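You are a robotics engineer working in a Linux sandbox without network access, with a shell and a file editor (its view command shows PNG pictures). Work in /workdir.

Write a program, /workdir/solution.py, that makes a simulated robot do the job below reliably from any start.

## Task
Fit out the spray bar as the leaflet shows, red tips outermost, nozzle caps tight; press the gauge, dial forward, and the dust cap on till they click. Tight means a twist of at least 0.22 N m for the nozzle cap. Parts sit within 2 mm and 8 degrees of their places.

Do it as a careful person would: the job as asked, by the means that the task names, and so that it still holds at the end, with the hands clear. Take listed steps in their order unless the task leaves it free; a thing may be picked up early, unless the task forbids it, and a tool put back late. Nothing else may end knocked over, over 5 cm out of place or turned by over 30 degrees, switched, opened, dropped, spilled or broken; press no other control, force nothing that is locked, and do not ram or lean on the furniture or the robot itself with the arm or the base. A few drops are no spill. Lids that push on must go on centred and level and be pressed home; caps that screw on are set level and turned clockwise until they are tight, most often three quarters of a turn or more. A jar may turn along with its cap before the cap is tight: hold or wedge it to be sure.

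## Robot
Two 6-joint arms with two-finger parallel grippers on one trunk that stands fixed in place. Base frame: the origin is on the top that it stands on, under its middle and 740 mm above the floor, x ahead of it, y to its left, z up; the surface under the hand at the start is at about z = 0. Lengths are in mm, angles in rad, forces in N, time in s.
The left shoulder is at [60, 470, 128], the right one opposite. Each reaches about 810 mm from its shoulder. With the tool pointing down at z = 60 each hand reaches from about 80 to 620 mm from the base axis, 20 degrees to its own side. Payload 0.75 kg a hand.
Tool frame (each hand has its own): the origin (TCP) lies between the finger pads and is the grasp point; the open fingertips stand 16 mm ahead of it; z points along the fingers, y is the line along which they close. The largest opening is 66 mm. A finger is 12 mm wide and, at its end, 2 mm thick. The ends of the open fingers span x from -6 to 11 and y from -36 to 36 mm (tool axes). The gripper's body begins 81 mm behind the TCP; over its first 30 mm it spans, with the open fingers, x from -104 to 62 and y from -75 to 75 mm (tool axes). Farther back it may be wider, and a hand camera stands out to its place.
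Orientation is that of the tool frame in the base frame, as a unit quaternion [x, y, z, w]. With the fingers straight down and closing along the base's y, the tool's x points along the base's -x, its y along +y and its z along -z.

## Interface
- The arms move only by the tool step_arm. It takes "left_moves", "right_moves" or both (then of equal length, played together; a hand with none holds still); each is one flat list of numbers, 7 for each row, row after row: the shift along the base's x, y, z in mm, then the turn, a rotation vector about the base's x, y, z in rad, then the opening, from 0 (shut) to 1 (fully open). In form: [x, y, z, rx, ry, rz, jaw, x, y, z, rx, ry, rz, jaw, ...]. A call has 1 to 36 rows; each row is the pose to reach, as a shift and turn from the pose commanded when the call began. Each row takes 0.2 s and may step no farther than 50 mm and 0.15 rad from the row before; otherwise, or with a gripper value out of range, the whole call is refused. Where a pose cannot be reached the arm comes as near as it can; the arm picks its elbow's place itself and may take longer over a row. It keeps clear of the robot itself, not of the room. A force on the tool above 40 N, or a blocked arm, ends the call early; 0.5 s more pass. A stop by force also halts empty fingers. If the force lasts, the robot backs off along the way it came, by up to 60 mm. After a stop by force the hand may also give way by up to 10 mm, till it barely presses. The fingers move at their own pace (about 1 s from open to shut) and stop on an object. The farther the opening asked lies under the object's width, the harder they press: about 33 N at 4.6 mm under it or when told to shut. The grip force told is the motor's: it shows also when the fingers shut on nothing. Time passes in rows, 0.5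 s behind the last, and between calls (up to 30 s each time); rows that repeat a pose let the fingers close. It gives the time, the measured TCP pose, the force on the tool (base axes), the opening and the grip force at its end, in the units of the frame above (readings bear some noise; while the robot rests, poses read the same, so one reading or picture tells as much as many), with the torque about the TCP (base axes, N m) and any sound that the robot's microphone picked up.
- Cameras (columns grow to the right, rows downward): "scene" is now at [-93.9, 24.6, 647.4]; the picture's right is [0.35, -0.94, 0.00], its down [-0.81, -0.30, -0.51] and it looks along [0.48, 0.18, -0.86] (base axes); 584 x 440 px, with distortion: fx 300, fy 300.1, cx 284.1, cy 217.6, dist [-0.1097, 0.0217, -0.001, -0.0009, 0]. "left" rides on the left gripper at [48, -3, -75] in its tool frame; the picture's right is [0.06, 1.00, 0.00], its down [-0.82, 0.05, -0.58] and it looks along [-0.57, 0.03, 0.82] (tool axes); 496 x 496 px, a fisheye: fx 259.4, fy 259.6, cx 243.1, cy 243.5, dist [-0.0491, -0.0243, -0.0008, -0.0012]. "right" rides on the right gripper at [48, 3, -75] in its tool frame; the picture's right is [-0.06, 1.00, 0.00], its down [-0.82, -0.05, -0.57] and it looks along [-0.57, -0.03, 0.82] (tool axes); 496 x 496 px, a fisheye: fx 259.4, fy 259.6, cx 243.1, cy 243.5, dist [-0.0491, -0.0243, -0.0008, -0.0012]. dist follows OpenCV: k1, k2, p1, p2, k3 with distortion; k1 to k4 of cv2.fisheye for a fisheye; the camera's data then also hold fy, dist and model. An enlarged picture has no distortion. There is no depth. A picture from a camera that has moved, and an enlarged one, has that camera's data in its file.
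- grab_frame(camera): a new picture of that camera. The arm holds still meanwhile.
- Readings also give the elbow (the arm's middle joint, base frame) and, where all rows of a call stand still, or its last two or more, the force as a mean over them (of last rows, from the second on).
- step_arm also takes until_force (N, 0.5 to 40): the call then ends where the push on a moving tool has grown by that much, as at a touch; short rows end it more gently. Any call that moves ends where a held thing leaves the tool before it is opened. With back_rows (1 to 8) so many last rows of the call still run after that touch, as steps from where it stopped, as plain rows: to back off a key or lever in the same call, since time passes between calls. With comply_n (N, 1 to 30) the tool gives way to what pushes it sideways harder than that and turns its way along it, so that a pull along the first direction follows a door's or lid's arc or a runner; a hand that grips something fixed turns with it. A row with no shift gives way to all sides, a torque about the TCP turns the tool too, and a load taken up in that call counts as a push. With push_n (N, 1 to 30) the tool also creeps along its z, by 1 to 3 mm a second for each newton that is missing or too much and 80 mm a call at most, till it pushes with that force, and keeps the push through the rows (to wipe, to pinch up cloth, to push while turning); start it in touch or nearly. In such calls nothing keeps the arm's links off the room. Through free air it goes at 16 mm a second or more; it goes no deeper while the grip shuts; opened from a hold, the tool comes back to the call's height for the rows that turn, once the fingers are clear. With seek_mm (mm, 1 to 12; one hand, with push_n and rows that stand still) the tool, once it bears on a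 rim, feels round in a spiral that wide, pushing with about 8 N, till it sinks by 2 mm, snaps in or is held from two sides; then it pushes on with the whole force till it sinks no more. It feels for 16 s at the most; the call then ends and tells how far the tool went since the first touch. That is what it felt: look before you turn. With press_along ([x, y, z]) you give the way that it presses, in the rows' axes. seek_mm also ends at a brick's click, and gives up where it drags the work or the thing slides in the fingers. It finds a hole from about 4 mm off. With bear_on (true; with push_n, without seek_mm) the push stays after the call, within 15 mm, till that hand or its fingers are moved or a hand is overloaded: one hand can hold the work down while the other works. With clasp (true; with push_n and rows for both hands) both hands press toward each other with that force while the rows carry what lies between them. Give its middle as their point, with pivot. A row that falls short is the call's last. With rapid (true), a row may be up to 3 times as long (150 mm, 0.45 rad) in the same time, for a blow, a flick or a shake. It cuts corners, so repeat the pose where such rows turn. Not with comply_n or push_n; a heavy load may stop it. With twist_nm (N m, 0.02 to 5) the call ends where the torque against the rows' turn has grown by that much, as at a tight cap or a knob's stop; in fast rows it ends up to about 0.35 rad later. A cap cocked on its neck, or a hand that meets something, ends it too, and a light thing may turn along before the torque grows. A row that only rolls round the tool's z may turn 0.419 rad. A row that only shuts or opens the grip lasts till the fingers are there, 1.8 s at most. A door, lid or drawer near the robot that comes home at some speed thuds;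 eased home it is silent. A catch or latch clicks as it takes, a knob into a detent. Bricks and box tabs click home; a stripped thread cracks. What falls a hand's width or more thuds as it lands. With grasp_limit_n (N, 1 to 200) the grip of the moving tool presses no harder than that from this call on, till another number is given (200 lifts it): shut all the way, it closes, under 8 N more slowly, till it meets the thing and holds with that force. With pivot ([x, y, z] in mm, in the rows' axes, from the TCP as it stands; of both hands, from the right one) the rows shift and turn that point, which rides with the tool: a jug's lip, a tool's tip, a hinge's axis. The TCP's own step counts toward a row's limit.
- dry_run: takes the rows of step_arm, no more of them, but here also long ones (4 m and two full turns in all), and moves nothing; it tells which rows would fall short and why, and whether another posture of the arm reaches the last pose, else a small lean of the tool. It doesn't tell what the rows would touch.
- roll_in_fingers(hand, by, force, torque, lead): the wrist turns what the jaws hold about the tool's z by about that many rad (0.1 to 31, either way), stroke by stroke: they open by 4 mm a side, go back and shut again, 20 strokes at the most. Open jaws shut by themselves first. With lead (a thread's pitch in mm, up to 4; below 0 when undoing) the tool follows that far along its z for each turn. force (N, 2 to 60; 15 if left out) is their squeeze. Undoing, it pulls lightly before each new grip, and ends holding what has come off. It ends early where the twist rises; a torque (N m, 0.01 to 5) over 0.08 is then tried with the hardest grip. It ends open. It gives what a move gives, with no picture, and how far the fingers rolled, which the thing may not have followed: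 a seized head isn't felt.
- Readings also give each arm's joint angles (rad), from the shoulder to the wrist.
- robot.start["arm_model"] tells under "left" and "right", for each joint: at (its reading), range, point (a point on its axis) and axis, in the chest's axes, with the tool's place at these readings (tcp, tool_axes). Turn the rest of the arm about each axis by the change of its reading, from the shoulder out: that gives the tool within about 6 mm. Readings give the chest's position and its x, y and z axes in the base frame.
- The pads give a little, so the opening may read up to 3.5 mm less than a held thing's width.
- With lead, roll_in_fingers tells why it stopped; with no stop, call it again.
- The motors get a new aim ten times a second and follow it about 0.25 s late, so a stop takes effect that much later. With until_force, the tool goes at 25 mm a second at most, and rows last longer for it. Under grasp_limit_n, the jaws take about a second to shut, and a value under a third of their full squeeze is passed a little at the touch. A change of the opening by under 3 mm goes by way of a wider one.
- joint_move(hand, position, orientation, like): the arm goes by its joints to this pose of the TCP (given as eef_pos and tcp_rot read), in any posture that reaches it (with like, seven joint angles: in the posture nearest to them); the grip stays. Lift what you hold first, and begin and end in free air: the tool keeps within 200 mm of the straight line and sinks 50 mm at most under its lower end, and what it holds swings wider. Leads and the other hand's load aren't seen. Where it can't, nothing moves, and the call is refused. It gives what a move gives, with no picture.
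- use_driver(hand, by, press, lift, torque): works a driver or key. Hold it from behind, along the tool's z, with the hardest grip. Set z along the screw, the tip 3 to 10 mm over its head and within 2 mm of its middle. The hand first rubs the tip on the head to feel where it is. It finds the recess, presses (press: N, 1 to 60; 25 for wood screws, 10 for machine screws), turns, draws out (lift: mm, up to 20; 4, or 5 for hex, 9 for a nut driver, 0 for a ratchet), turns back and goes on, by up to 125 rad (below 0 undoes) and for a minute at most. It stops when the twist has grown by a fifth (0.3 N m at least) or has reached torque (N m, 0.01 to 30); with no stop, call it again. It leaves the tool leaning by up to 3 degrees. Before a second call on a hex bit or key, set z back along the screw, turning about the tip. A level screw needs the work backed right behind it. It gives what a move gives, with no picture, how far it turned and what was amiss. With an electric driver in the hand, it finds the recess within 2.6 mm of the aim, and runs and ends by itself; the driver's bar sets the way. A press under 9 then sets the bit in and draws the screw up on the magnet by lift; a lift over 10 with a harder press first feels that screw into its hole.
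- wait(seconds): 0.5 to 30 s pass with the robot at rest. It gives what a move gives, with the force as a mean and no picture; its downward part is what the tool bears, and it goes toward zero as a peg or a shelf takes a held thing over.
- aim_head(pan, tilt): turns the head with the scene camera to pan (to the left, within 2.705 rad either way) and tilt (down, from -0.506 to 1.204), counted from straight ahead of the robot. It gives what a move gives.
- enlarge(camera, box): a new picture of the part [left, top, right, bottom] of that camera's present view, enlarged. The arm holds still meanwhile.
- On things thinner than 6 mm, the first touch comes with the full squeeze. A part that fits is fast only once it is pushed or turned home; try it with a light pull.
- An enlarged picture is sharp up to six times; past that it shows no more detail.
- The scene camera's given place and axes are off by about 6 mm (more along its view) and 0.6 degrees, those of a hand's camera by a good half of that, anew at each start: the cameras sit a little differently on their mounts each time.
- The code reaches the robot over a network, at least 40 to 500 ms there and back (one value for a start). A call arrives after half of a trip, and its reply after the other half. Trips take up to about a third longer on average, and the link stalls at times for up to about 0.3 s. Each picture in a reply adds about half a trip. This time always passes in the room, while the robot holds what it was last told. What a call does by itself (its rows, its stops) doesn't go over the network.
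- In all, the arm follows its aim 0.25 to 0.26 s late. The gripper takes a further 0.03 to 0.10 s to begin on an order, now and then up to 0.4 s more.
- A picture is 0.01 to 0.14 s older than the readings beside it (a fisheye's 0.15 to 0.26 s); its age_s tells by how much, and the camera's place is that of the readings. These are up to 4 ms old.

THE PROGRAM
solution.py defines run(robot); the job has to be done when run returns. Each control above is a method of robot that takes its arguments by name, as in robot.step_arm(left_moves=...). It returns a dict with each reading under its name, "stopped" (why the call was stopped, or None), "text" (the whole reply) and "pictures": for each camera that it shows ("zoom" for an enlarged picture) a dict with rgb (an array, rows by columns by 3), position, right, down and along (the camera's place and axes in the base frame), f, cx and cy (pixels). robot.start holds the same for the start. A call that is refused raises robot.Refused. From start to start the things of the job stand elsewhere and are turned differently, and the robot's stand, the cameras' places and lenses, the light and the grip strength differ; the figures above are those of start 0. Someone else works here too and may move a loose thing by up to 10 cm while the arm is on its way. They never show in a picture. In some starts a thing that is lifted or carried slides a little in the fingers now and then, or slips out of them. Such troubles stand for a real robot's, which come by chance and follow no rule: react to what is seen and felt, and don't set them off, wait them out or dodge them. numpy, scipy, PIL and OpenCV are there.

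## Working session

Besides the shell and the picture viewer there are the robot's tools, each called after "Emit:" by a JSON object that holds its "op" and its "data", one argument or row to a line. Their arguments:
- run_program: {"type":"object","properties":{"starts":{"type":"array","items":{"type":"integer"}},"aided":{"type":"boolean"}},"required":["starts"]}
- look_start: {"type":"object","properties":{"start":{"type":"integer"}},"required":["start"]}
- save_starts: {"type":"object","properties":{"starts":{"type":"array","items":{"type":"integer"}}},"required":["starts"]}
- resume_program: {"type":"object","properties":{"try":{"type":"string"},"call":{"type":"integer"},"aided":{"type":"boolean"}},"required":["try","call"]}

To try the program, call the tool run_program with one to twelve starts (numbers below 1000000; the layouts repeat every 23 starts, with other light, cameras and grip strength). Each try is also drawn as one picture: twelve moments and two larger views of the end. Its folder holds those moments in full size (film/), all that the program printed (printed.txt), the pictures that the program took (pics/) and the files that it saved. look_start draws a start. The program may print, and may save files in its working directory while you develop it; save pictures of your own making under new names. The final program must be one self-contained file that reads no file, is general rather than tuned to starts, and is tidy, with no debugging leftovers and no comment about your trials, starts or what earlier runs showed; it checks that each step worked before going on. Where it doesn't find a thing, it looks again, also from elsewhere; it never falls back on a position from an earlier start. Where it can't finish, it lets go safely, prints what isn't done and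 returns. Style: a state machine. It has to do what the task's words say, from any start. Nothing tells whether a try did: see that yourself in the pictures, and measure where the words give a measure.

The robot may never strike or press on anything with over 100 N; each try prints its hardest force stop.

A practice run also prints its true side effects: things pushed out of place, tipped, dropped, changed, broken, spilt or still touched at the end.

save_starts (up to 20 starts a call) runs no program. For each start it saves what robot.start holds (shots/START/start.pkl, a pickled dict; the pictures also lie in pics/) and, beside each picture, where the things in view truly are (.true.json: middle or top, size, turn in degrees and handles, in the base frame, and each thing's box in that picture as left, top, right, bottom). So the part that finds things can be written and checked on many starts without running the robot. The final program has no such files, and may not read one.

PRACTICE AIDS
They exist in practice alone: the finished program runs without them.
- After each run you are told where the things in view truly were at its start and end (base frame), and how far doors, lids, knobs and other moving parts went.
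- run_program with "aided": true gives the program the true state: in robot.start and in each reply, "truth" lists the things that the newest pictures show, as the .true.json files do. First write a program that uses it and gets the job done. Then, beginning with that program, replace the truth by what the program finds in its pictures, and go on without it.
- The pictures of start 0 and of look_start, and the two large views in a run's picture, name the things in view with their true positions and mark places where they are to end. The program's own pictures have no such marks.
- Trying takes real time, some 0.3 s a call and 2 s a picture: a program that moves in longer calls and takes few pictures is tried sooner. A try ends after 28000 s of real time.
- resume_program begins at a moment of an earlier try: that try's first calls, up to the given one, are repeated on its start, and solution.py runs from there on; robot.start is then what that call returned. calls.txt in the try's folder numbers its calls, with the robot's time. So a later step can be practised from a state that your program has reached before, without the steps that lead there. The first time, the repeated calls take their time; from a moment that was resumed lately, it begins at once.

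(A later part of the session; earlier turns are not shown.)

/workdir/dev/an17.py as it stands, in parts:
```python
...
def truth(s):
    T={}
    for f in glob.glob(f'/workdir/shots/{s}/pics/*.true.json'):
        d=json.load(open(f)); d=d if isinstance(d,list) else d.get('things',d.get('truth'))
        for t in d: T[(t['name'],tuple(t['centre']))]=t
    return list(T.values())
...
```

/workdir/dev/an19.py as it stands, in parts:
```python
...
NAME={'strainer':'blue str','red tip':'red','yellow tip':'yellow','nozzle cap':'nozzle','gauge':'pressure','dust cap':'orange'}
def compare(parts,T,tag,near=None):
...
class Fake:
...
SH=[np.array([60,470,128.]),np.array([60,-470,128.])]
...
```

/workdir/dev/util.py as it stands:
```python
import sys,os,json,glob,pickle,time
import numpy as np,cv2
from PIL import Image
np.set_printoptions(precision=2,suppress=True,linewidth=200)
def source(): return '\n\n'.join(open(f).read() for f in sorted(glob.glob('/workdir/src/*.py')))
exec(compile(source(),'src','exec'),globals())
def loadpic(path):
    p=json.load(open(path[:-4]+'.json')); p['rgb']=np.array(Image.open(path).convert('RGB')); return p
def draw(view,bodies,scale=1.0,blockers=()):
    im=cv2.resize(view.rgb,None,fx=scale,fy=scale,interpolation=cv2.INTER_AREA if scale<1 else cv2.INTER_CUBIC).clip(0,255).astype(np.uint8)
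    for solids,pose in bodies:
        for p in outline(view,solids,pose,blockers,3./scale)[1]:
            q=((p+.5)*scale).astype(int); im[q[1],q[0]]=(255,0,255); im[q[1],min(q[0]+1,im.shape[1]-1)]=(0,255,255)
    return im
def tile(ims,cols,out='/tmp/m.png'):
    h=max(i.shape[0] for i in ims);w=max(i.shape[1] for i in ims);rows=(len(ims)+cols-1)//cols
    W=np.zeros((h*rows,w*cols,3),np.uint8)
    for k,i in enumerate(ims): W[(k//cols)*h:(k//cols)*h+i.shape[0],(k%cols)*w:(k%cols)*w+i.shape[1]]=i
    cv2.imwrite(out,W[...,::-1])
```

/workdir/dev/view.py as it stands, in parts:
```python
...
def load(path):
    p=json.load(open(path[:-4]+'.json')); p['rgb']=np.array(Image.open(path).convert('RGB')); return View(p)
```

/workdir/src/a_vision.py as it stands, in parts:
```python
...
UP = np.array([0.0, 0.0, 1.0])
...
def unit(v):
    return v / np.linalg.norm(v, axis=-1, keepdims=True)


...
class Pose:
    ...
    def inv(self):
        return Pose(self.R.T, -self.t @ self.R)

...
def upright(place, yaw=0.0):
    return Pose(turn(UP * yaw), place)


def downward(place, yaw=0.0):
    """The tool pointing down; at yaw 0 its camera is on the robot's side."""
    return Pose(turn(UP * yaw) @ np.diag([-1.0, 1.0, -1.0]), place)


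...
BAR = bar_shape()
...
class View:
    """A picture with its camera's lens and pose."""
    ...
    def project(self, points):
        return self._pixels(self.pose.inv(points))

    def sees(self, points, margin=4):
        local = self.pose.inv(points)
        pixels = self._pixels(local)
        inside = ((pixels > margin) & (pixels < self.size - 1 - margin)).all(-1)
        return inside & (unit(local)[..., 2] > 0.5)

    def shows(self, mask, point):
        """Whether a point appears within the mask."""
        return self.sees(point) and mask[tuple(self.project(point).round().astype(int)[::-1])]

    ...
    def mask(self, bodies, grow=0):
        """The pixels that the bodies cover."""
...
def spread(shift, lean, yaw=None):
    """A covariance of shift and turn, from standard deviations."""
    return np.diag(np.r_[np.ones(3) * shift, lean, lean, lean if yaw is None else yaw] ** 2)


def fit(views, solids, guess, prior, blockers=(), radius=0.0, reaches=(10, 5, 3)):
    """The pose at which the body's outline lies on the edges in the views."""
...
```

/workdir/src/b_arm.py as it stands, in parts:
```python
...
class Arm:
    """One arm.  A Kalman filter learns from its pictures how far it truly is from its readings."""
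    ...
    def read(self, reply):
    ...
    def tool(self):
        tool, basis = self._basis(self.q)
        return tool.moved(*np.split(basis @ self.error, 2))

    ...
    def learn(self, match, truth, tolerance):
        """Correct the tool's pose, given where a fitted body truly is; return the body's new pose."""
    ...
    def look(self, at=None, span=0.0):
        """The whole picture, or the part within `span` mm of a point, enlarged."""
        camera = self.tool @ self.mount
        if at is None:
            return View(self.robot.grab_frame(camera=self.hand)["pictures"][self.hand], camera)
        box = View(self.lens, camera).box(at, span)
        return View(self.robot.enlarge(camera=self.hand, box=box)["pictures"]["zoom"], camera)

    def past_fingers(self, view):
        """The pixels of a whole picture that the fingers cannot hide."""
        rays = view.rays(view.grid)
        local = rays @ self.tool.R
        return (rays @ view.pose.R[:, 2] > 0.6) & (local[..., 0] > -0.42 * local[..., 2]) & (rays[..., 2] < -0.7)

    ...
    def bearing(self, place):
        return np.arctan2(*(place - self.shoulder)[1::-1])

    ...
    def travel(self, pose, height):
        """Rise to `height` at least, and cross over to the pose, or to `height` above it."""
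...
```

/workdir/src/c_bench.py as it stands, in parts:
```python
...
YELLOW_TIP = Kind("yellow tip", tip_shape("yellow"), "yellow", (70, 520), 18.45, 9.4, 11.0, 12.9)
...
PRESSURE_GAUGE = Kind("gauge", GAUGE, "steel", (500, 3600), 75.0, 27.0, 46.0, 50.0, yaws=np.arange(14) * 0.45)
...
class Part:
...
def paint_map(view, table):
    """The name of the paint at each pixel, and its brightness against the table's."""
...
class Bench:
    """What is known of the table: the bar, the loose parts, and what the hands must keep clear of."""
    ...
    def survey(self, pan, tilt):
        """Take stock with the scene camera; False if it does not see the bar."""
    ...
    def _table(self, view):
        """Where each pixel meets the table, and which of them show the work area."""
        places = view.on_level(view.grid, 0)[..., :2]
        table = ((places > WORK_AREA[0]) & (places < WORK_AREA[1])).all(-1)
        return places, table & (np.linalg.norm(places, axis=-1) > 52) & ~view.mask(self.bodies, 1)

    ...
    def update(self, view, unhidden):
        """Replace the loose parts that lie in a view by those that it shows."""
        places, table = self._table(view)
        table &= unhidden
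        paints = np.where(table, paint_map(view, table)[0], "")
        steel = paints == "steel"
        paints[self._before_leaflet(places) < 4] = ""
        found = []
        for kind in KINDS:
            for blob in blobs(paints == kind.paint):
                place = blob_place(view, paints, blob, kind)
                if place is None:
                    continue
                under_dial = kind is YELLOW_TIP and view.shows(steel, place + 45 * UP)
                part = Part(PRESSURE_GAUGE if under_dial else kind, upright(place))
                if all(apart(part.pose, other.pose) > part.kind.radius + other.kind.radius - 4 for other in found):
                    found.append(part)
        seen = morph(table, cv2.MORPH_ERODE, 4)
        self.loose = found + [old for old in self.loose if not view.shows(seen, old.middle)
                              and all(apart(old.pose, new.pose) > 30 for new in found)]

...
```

View /workdir/start0/pics/000_scene.png

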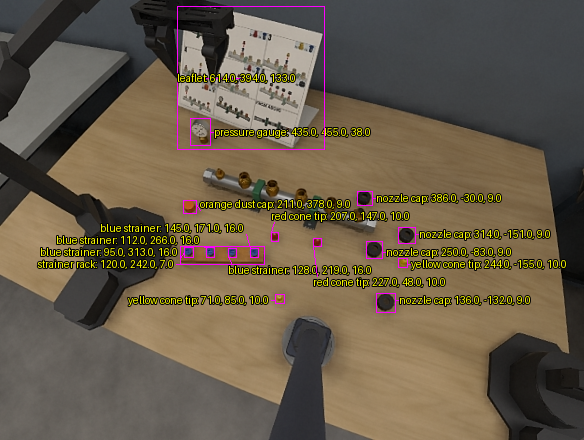

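```bash
cd /workdir/dev && cat > an20.py <<'E'
from util import *
from an17 import truth
from an19 import *
COL={'wood':(200,170,120),'rack':(150,80,30),'red':(255,0,0),'orange':(255,128,0),'yellow':(255,255,0),'blue':(0,0,255),'steel':(200,220,255),'black':(0,0,0),'':(90,90,90)}
ims=[]
for s in [0,1,3,8,10,11,15,19]:
    st=pickle.load(open(f'../shots/{s}/start.pkl','rb')); b=Bench(Fake(st['pictures']['scene']),SH); b.survey(0,0)
    v=View(st['pictures']['scene']); g=[t for t in truth(s) if 'gauge' in t['name']][0]
    pl,table=b._table(v); P=paint_map(v,table)[0]
    c=v.project(np.array(g['centre'],float)).astype(int); sl=np.s_[max(c[1]-25,0):c[1]+25,max(c[0]-25,0):c[0]+25]
    im=np.array([[COL[p] for p in r] for r in P[sl]],np.uint8)
    ims+= [cv2.resize(v.rgb[sl].astype(np.uint8),None,fx=5,fy=5,interpolation=0),cv2.resize(im,None,fx=5,fy=5,interpolation=0)]
tile(ims,4)
E
python3 an20.py; python3 an19.py
```

```text
0 True leaf [-3. -7. -9.] rack 121 1.1s 14 max dev 9 
1 True leaf [3. 2. 2.] rack 117 1.2s 14 max dev 10 
2 True leaf [-0. -1. -2.] rack 115 1.0s 14 max dev 9 
3 True leaf [ 3. -6. -4.] rack 132 1.3s 14 max dev 9 
4 True leaf [-6. -6. 38.] rack 107 1.0s 14 max dev 11  FALSE gauge [464. 256.  38.] FALSE gauge [449. 581.  38.]
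5 True leaf [ 4.  1. -1.] rack 109 1.1s 14 max dev 9 
6 True leaf [8. 4. 2.] rack 107 1.0s 14 max dev 11 
7 True leaf [6. 3. 6.] rack 111 1.4s 14 max dev 11 
8 True leaf [-13. -13. -12.] rack 108 1.1s 14 max dev 10 
9 True leaf [3. 2. 2.] rack 115 1.2s 14 max dev 9 
10 True leaf [4. 2. 3.] rack 109 1.0s 13 max dev 6  FALSE yellow tip [264. 462.   9.] FALSE gauge [515. 151.  38.] MISS pressure gauge [268.0, 474.0, 38.0]
11 True leaf [12. 10. 73.] rack 119 1.0s 14 max dev 10  FALSE gauge [49.  4. 38.]
12 True leaf [8. 4. 3.] rack 117 1.0s 14 max dev 13 
13 True leaf [-1. -5. -9.] rack 111 1.0s 14 max dev 10 
14 True leaf [-6. -6. -5.] rack 112 0.9s 14 max dev 9 
15 True leaf [8. 7. 7.] rack 106 0.8s 14 max dev 10  FALSE nozzle cap [ 597. -143.    9.] FALSE nozzle cap [599. -17.   9.]
16 True leaf [2. 2. 4.] rack 109 1.0s 14 max dev 9 
17 True leaf [4. 3. 2.] rack 108 0.8s 14 max dev 9 
19 True leaf [ 0. -6. -0.] rack 117 1.0s 13 max dev 4  FALSE yellow tip [380. 354.   9.] MISS pressure gauge [388.0, 362.0, 38.0]
010_start0 leaf [-3. -7. -9.] 14 max dev 10 
010_start11 leaf [14. 10. 10.] 14 max dev 9 
010_start15 leaf [9. 7. 7.] 13 max dev 4  FALSE yellow tip [277. 337.   9.] MISS pressure gauge [282.0, 340.0, 38.0]
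010_start19 leaf [ 1. -5.  1.] 13 max dev 7  FALSE yellow tip [380. 354.   9.] MISS pressure gauge [388.0, 362.0, 38.0]
010_start3 leaf [ 3. -6. -4.] 14 max dev 8 
010_start8 leaf [-17. -18. -18.] 14 max dev 10 
```

View /tmp/m.png

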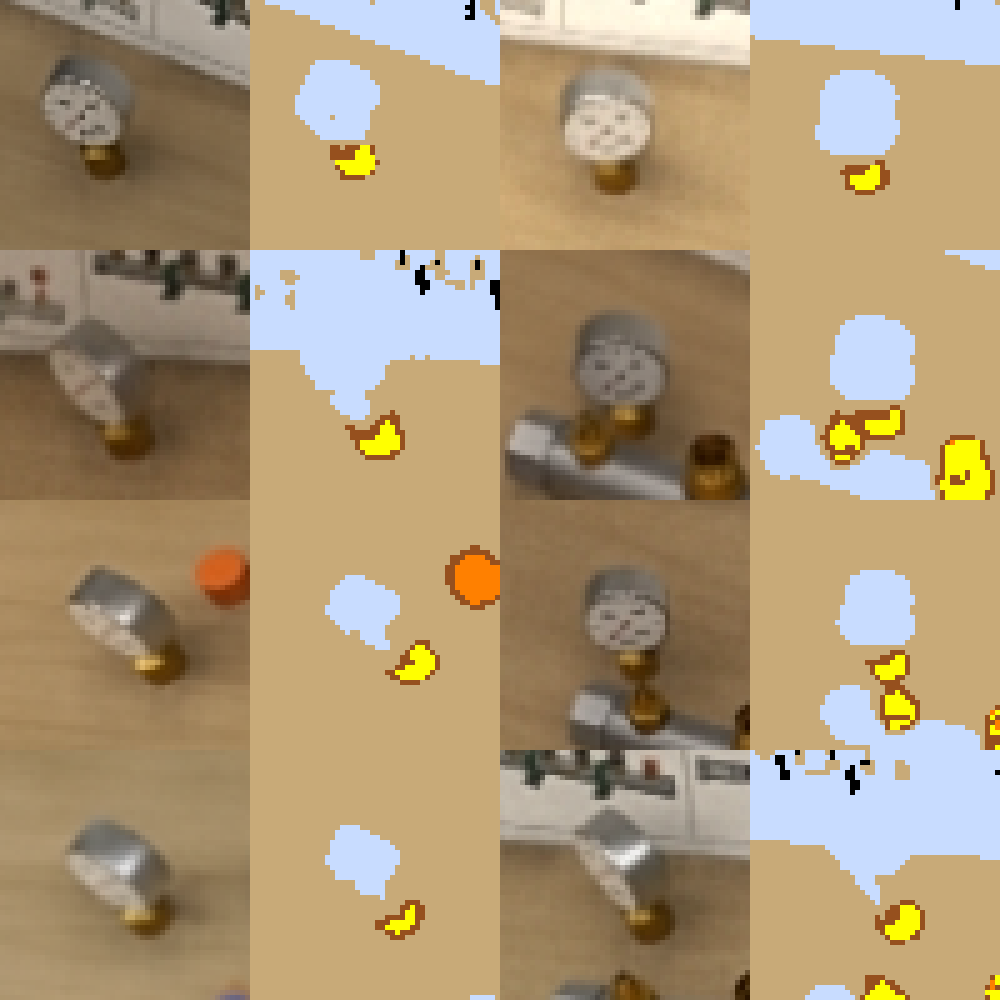

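```bash
cd /workdir && python3 - <<'E'
s=open('src/c_bench.py').read()
s=s.replace('''                under_dial = kind is YELLOW_TIP and view.shows(steel, place + 45 * UP)
                part = Part(PRESSURE_GAUGE if under_dial else kind, upright(place))
''','''                part = Part(kind, upright(place))
                behind = place + 8 * unit((place - view.pose.t) * [1, 1, 0])
                if kind is YELLOW_TIP and sum(view.shows(steel, behind + z * UP) for z in (45, 55, 65)) > 1:
                    part = Part(PRESSURE_GAUGE, upright(behind))     # brass socket under a steel case
''')
open('src/c_bench.py','w').write(s)
s=open('src/a_vision.py').read()
s=s.replace("        return self.sees(point) and mask[tuple(self.project(point).round().astype(int)[::-1])]","        return bool(self.sees(point) and mask[tuple(self.project(point).round().astype(int)[::-1])])")
open('src/a_vision.py','w').write(s)
E
cd dev; python3 an19.py; cat ../runs/010_start3/calls.txt | cut -c1-150 | head -50
```

```text
0 True leaf [-3. -7. -9.] rack 121 1.3s 14 max dev 7 
1 True leaf [3. 2. 2.] rack 117 1.0s 14 max dev 10 
2 True leaf [-0. -1. -2.] rack 115 1.2s 14 max dev 5 
3 True leaf [ 3. -6. -4.] rack 132 1.1s 14 max dev 9 
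4 True leaf [-6. -6. 38.] rack 107 1.1s 14 max dev 4  FALSE gauge [464. 256.  38.] FALSE gauge [449. 581.  38.]
5 True leaf [ 4.  1. -1.] rack 109 1.0s 14 max dev 8 
6 True leaf [8. 4. 2.] rack 107 1.1s 14 max dev 11 
7 True leaf [6. 3. 6.] rack 111 1.0s 14 max dev 5 
8 True leaf [-13. -13. -12.] rack 108 1.1s 14 max dev 3 
9 True leaf [3. 2. 2.] rack 115 1.0s 14 max dev 5 
10 True leaf [4. 2. 3.] rack 109 1.2s 14 max dev 7  FALSE gauge [515. 151.  38.]
11 True leaf [12. 10. 73.] rack 119 1.0s 14 max dev 5  FALSE gauge [49.  4. 38.]
12 True leaf [8. 4. 3.] rack 117 1.2s 14 max dev 13 
13 True leaf [-1. -5. -9.] rack 111 1.0s 14 max dev 9 
14 True leaf [-6. -6. -5.] rack 112 1.2s 14 max dev 5 
15 True leaf [8. 7. 7.] rack 106 0.9s 14 max dev 4  FALSE nozzle cap [ 597. -143.    9.] FALSE nozzle cap [599. -17.   9.]
16 True leaf [2. 2. 4.] rack 109 0.9s 14 max dev 6 
17 True leaf [4. 3. 2.] rack 108 0.8s 14 max dev 5 
19 True leaf [ 0. -6. -0.] rack 117 0.9s 14 max dev 5 
010_start0 leaf [-3. -7. -9.] 14 max dev 6 
010_start11 leaf [14. 10. 10.] 14 max dev 5 
010_start15 leaf [9. 7. 7.] 14 max dev 4 
010_start19 leaf [ 1. -5.  1.] 14 max dev 7 
010_start3 leaf [ 3. -6. -4.] 14 max dev 8 
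010_start8 leaf [-17. -18. -18.] 14 max dev 3 
1 1.8 s step_arm
2 4.2 s step_arm
3 5.3 s aim_head
4 5.3 s grab_frame
5 5.5 s enlarge
6 5.7 s enlarge
7 5.8 s enlarge
8 5.9 s enlarge
9 8.1 s step_arm
10 8.2 s enlarge
11 8.3 s grab_frame
12 8.5 s enlarge
13 11.2 s step_arm
14 11.2 s grab_frame
15 11.3 s enlarge
16 13.6 s step_arm
17 13.6 s grab_frame
18 13.7 s enlarge
19 17.2 s step_arm
20 17.2 s grab_frame
21 17.3 s enlarge
22 19.2 s step_arm
23 19.3 s grab_frame
24 19.4 s enlarge
25 21.2 s step_arm
26 24.6 s step_arm
27 24.6 s enlarge
28 24.8 s grab_frame
29 25.0 s enlarge
30 28.4 s step_arm
31 28.5 s grab_frame
32 28.6 s enlarge
33 30.8 s step_arm
34 30.9 s grab_frame
35 31.0 s enlarge
36 33.2 s step_arm
```

```bash
cd /workdir/dev && cat > replay.py <<'E'
from util import *
class Replay:
    class Refused(Exception): pass
    def __init__(s,path):
        s.L=pickle.load(open(path,'rb')); s.start=s.L[0][2]; s.i=1
    def __getattr__(s,name):
        def call(**kw):
            if s.i>=len(s.L): raise EOFError
            n,k,r=s.L[s.i]; s.i+=1
            assert n==name,(s.i-1,n,name)
            if isinstance(r,str): raise s.Refused(r)
            return r
        return call
E
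cat > an21.py <<'E'
from replay import *
from an19 import compare,NAME
ims=[];ims2=[]
COL={'wood':(200,170,120),'rack':(150,80,30),'red':(255,0,0),'orange':(255,128,0),'yellow':(255,255,0),'blue':(0,0,255),'steel':(200,220,255),'black':(0,0,0),'':(90,90,90)}
KK={'strainer':BLUE_STRAINER,'red':RED_TIP,'gauge':PRESSURE_GAUGE,'dust':ORANGE_CAP,'yellow':YELLOW_TIP,'nozzle':NOZZLE_CAP}
for s in map(int,sys.argv[1:]):
    robot=Replay(f'../runs/010_start{s}/log.pkl')
    arms=[Arm(robot,h) for h in ('left','right')]
    for a in arms: a.jaw=40; a.travel(a.home,300)
    truth=robot.L[4][2]['truth']
    b=Bench(robot,[a.shoulder for a in arms]); b.survey(0,0); bar=b.bar; robot.i+=3
    print('start',s,bar.t,bar.yaw)
    for a,y in zip(arms,(100,-150)):
        a.travel(downward(bar([0,y,175]),bar.yaw),175)
        v=a.look(a.tool([0,0,6]),40)
        m=fit([v],*a.fingers,spread(4,.006),radius=6,reaches=(12,6,3))
        m2=fit([v],*a.fingers,spread(4,.006),radius=10,reaches=(20,12,6,3))
        print(a.hand,'fingers',(a.tool.inv@m.pose).t,m.share,(a.tool.inv@m2.pose).t,m2.share)
        m=max(m,m2,key=lambda m:m.share)
        a.mount=m.pose.inv@v.pose
        v=a.look(); m=fit([v],BAR,bar,spread(20,.07),[a.fingers],radius=40,reaches=(14,8,5,3)); a.learn(m,bar,spread(1,.01))
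        v=a.look(bar([0,y,50]),110); m=fit([v],BAR,bar,spread(4,.02),[a.fingers]); a.learn(m,bar,spread(.3,.003))
        for n in ['strainer','red','gauge','dust'] if y>0 else ['yellow','nozzle']:
            c=[t for t in truth if n in t['name'] and 'rack' not in t['name']]
            t=min(c,key=lambda t:np.linalg.norm(np.array(t['centre'])-a.shoulder)); p=np.array(t['centre'],float)
            a.travel(downward(p,a.bearing(p)),150)
            w=a.look(); z=a.look(p,45); k=KK[n]
            un=a.past_fingers(w); t0=time.time(); b.update(w,un); t1=time.time()
            compare(b.loose,truth,'  '+n)
            pl,table=b._table(w); table&=un; P=np.where(table,paint_map(w,table)[0],'')
            im=np.zeros(P.shape+(3,),np.uint8)
            for kk,cc in COL.items(): im[P==kk]=cc
            ims2.append(np.hstack([w.rgb.astype(np.uint8),im])[::2,::2])
            c=[q for q in b.loose if q.kind is k]
            if not c: continue
            part=min(c,key=lambda q:np.linalg.norm(q.middle-p))
            ms=[fit([z],k.shape,upright(part.pose.t,yw),spread((6,6,4),.02,.3),[a.fingers,*b.bodies],radius=10) for yw in k.yaws]
            m=max(ms,key=lambda m:m.count*m.share)
            print('     ',n,'blob',part.pose.t-p*[1,1,0],'fit',m.pose.t-p*[1,1,0],'lean %.3f yaw %.0f (%.0f)'%(m.pose.lean,np.degrees(m.pose.yaw),t['yaw']+90),'share %.2f n %d'%(m.share,m.count),'t %.1f %.1f'%(t1-t0,time.time()-t1))
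            ims.append(draw(z,[(k.shape,m.pose)],.5,[a.fingers]))
        a.travel(a.home,150)
tile(ims,6);tile(ims2[:12],3,'/tmp/m2.png')
E
python3 an21.py 0 3 8 11
```

```text
start 0 [297.2  162.94   0.  ] 0.01078975225004402
left fingers [1.23 1.81 3.39] 1.0 [1.23 1.81 3.39] 1.0
  strainer 14 max dev 6  FALSE gauge [ 53. 385.  38.]
      strainer blob [-4.87  7.36  5.  ] fit [-4.13  6.35  5.38] lean 0.004 yaw 0 (19) share 1.00 n 66 t 0.3 0.2
  red 14 max dev 6  FALSE gauge [ 53. 385.  38.]
      red blob [-3.5  10.27  0.  ] fit [-1.92  8.51 -0.36] lean 0.011 yaw -2 (33) share 1.00 n 80 t 0.3 0.2
  gauge 14 max dev 6  FALSE gauge [ 53. 385.  38.]
      gauge blob [-1.83 14.82  0.  ] fit [-6.42 15.14  1.11] lean 0.016 yaw 3 (9) share 0.44 n 57 t 0.4 0.4
  dust 13 max dev 6  FALSE gauge [ 53. 385.  38.] MISS orange dust cap [211.0, 378.0, 9.0]
right fingers [ 0.75  0.94 -3.44] 0.8910256410256411 [ 0.75  0.94 -3.44] 0.8910256410256411
  yellow 12 max dev 5  FALSE gauge [ 53. 385.  38.] MISS nozzle cap [136.0, -132.0, 9.0] MISS orange dust cap [211.0, 378.0, 9.0]
      yellow blob [-1.43 12.01  0.  ] fit [-0.37 16.41  0.29] lean 0.014 yaw -3 (22) share 1.00 n 68 t 0.3 0.2
  nozzle 13 max dev 6  FALSE gauge [ 53. 385.  38.] MISS orange dust cap [211.0, 378.0, 9.0]
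      nozzle blob [ 2.28 14.82  0.  ] fit [-1.9  16.55  2.66] lean 0.005 yaw -8 (5) share 0.89 n 152 t 0.4 0.2
start 3 [298.91 157.2   -0.  ] 0.010788300025157153
left fingers [ 7.08  0.29 -3.94] 0.49044585987261147 [7.58 0.39 0.81] 1.0
  strainer 14 max dev 9 
      strainer blob [-3.2   3.47  5.  ] fit [-2.72  3.57  7.1 ] lean 0.002 yaw 0 (32) share 1.00 n 65 t 0.3 0.2
  red 14 max dev 9 
      red blob [-1.85  2.67  0.  ] fit [-0.93  1.2   2.69] lean 0.005 yaw -2 (-4) share 1.00 n 78 t 0.6 0.2
  gauge 14 max dev 8 
      gauge blob [2.35 6.27 0.  ] fit [-4.73  6.29 -0.66] lean 0.000 yaw -25 (-25) share 0.83 n 15 t 0.4 0.4
  dust 14 max dev 7 
      dust blob [-6.13  5.72  0.  ] fit [-6.01  6.2   1.22] lean 0.009 yaw -0 (30) share 1.00 n 97 t 0.3 0.2
right fingers [ 2.16 -1.33  4.55] 0.8680555555555556 [ 2.16 -1.33  4.55] 0.8680555555555556
  yellow 14 max dev 9 
      yellow blob [-1.18  8.24  0.  ] fit [-1.05 12.86 -0.67] lean 0.012 yaw -4 (6) share 1.00 n 70 t 0.6 0.2
  nozzle 13 max dev 10  MISS nozzle cap [196.0, -171.0, 9.0]
      nozzle blob [3.97 8.96 0.  ] fit [-0.14  9.3   2.51] lean 0.003 yaw 12 (-4) share 0.91 n 155 t 0.3 0.2
start 8 [282.69 146.74   0.  ] 0.0006762468046267763
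left fingers [ 5.1  -0.66 -2.86] 0.9872611464968153 [ 5.1  -0.66 -2.86] 0.9872611464968153
  strainer 14 max dev 5 
      strainer blob [-14.9   -4.37   5.  ] fit [-14.31  -4.32   5.68] lean 0.002 yaw 0 (-32) share 1.00 n 66 t 0.4 0.2
  red 14 max dev 5 
      red blob [-20.94  -0.67   0.  ] fit [-20.75  -2.56   2.12] lean 0.005 yaw -2 (-12) share 1.00 n 78 t 0.3 0.2
  gauge 14 max dev 11 
      gauge blob [-11.36 -11.69   0.  ] fit [-13.71 -12.78  -0.03] lean 0.006 yaw -150 (25) share 1.00 n 10 t 0.2 0.4
  dust 14 max dev 13 
      dust blob [ -7.28 -12.13   0.  ] fit [ -7.94 -11.68   2.55] lean 0.013 yaw 0 (-10) share 1.00 n 100 t 0.2 0.2
right fingers [ 0.11 -2.8  -1.3 ] 1.0 [ 0.11 -2.8  -1.3 ] 1.0
  yellow 14 max dev 13 
      yellow blob [-18.43  -4.5    0.  ] fit [-20.05  -0.09  -0.81] lean 0.006 yaw 0 (36) share 1.00 n 80 t 0.4 0.2
  nozzle 14 max dev 12 
      nozzle blob [-16.12  -1.45   0.  ] fit [-20.76   0.26  -1.7 ] lean 0.021 yaw 16 (-29) share 0.80 n 137 t 0.2 0.2
start 11 [309.8  150.32  -0.  ] 0.002106741220911995
left fingers [2.4  1.89 2.79] 0.9795918367346939 [2.4  1.89 2.79] 0.9795918367346939
  strainer 13 max dev 6  FALSE yellow tip [367. 367.   9.] MISS pressure gauge [365.0, 374.0, 38.0]
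      strainer blob [ 7.81 -5.43  5.  ] fit [ 8.   -5.05  8.13] lean 0.003 yaw 0 (27) share 1.00 n 65 t 0.5 0.2
  red 13 max dev 8  FALSE yellow tip [367. 367.   9.] MISS pressure gauge [365.0, 374.0, 38.0]
      red blob [ 6.5 -5.8  0. ] fit [ 8.34 -8.3   1.28] lean 0.007 yaw 0 (37) share 1.00 n 68 t 0.3 0.2
  gauge 14 max dev 8 
      gauge blob [9.95 0.52 0.  ] fit [7.68 1.17 0.79] lean 0.009 yaw 27 (27) share 0.97 n 131 t 0.2 0.4
  dust 14 max dev 8 
      dust blob [6.76 0.69 0.  ] fit [6.17 1.34 3.33] lean 0.008 yaw 0 (37) share 1.00 n 96 t 0.3 0.2
right fingers [ 4.71 -0.51 -1.92] 0.8516129032258064 [ 4.71 -0.51 -1.92] 0.8516129032258064
  yellow 13 max dev 8  MISS nozzle cap [76.0, -154.0, 9.0]
      yellow blob [7.72 3.55 0.  ] fit [8.36 7.13 0.96] lean 0.015 yaw -1 (12) share 1.00 n 76 t 0.5 0.2
  nozzle 14 max dev 8 
      nozzle blob [10.34  6.88  0.  ] fit [5.61 8.48 1.68] lean 0.013 yaw 7 (22) share 0.82 n 135 t 0.3 0.2
```

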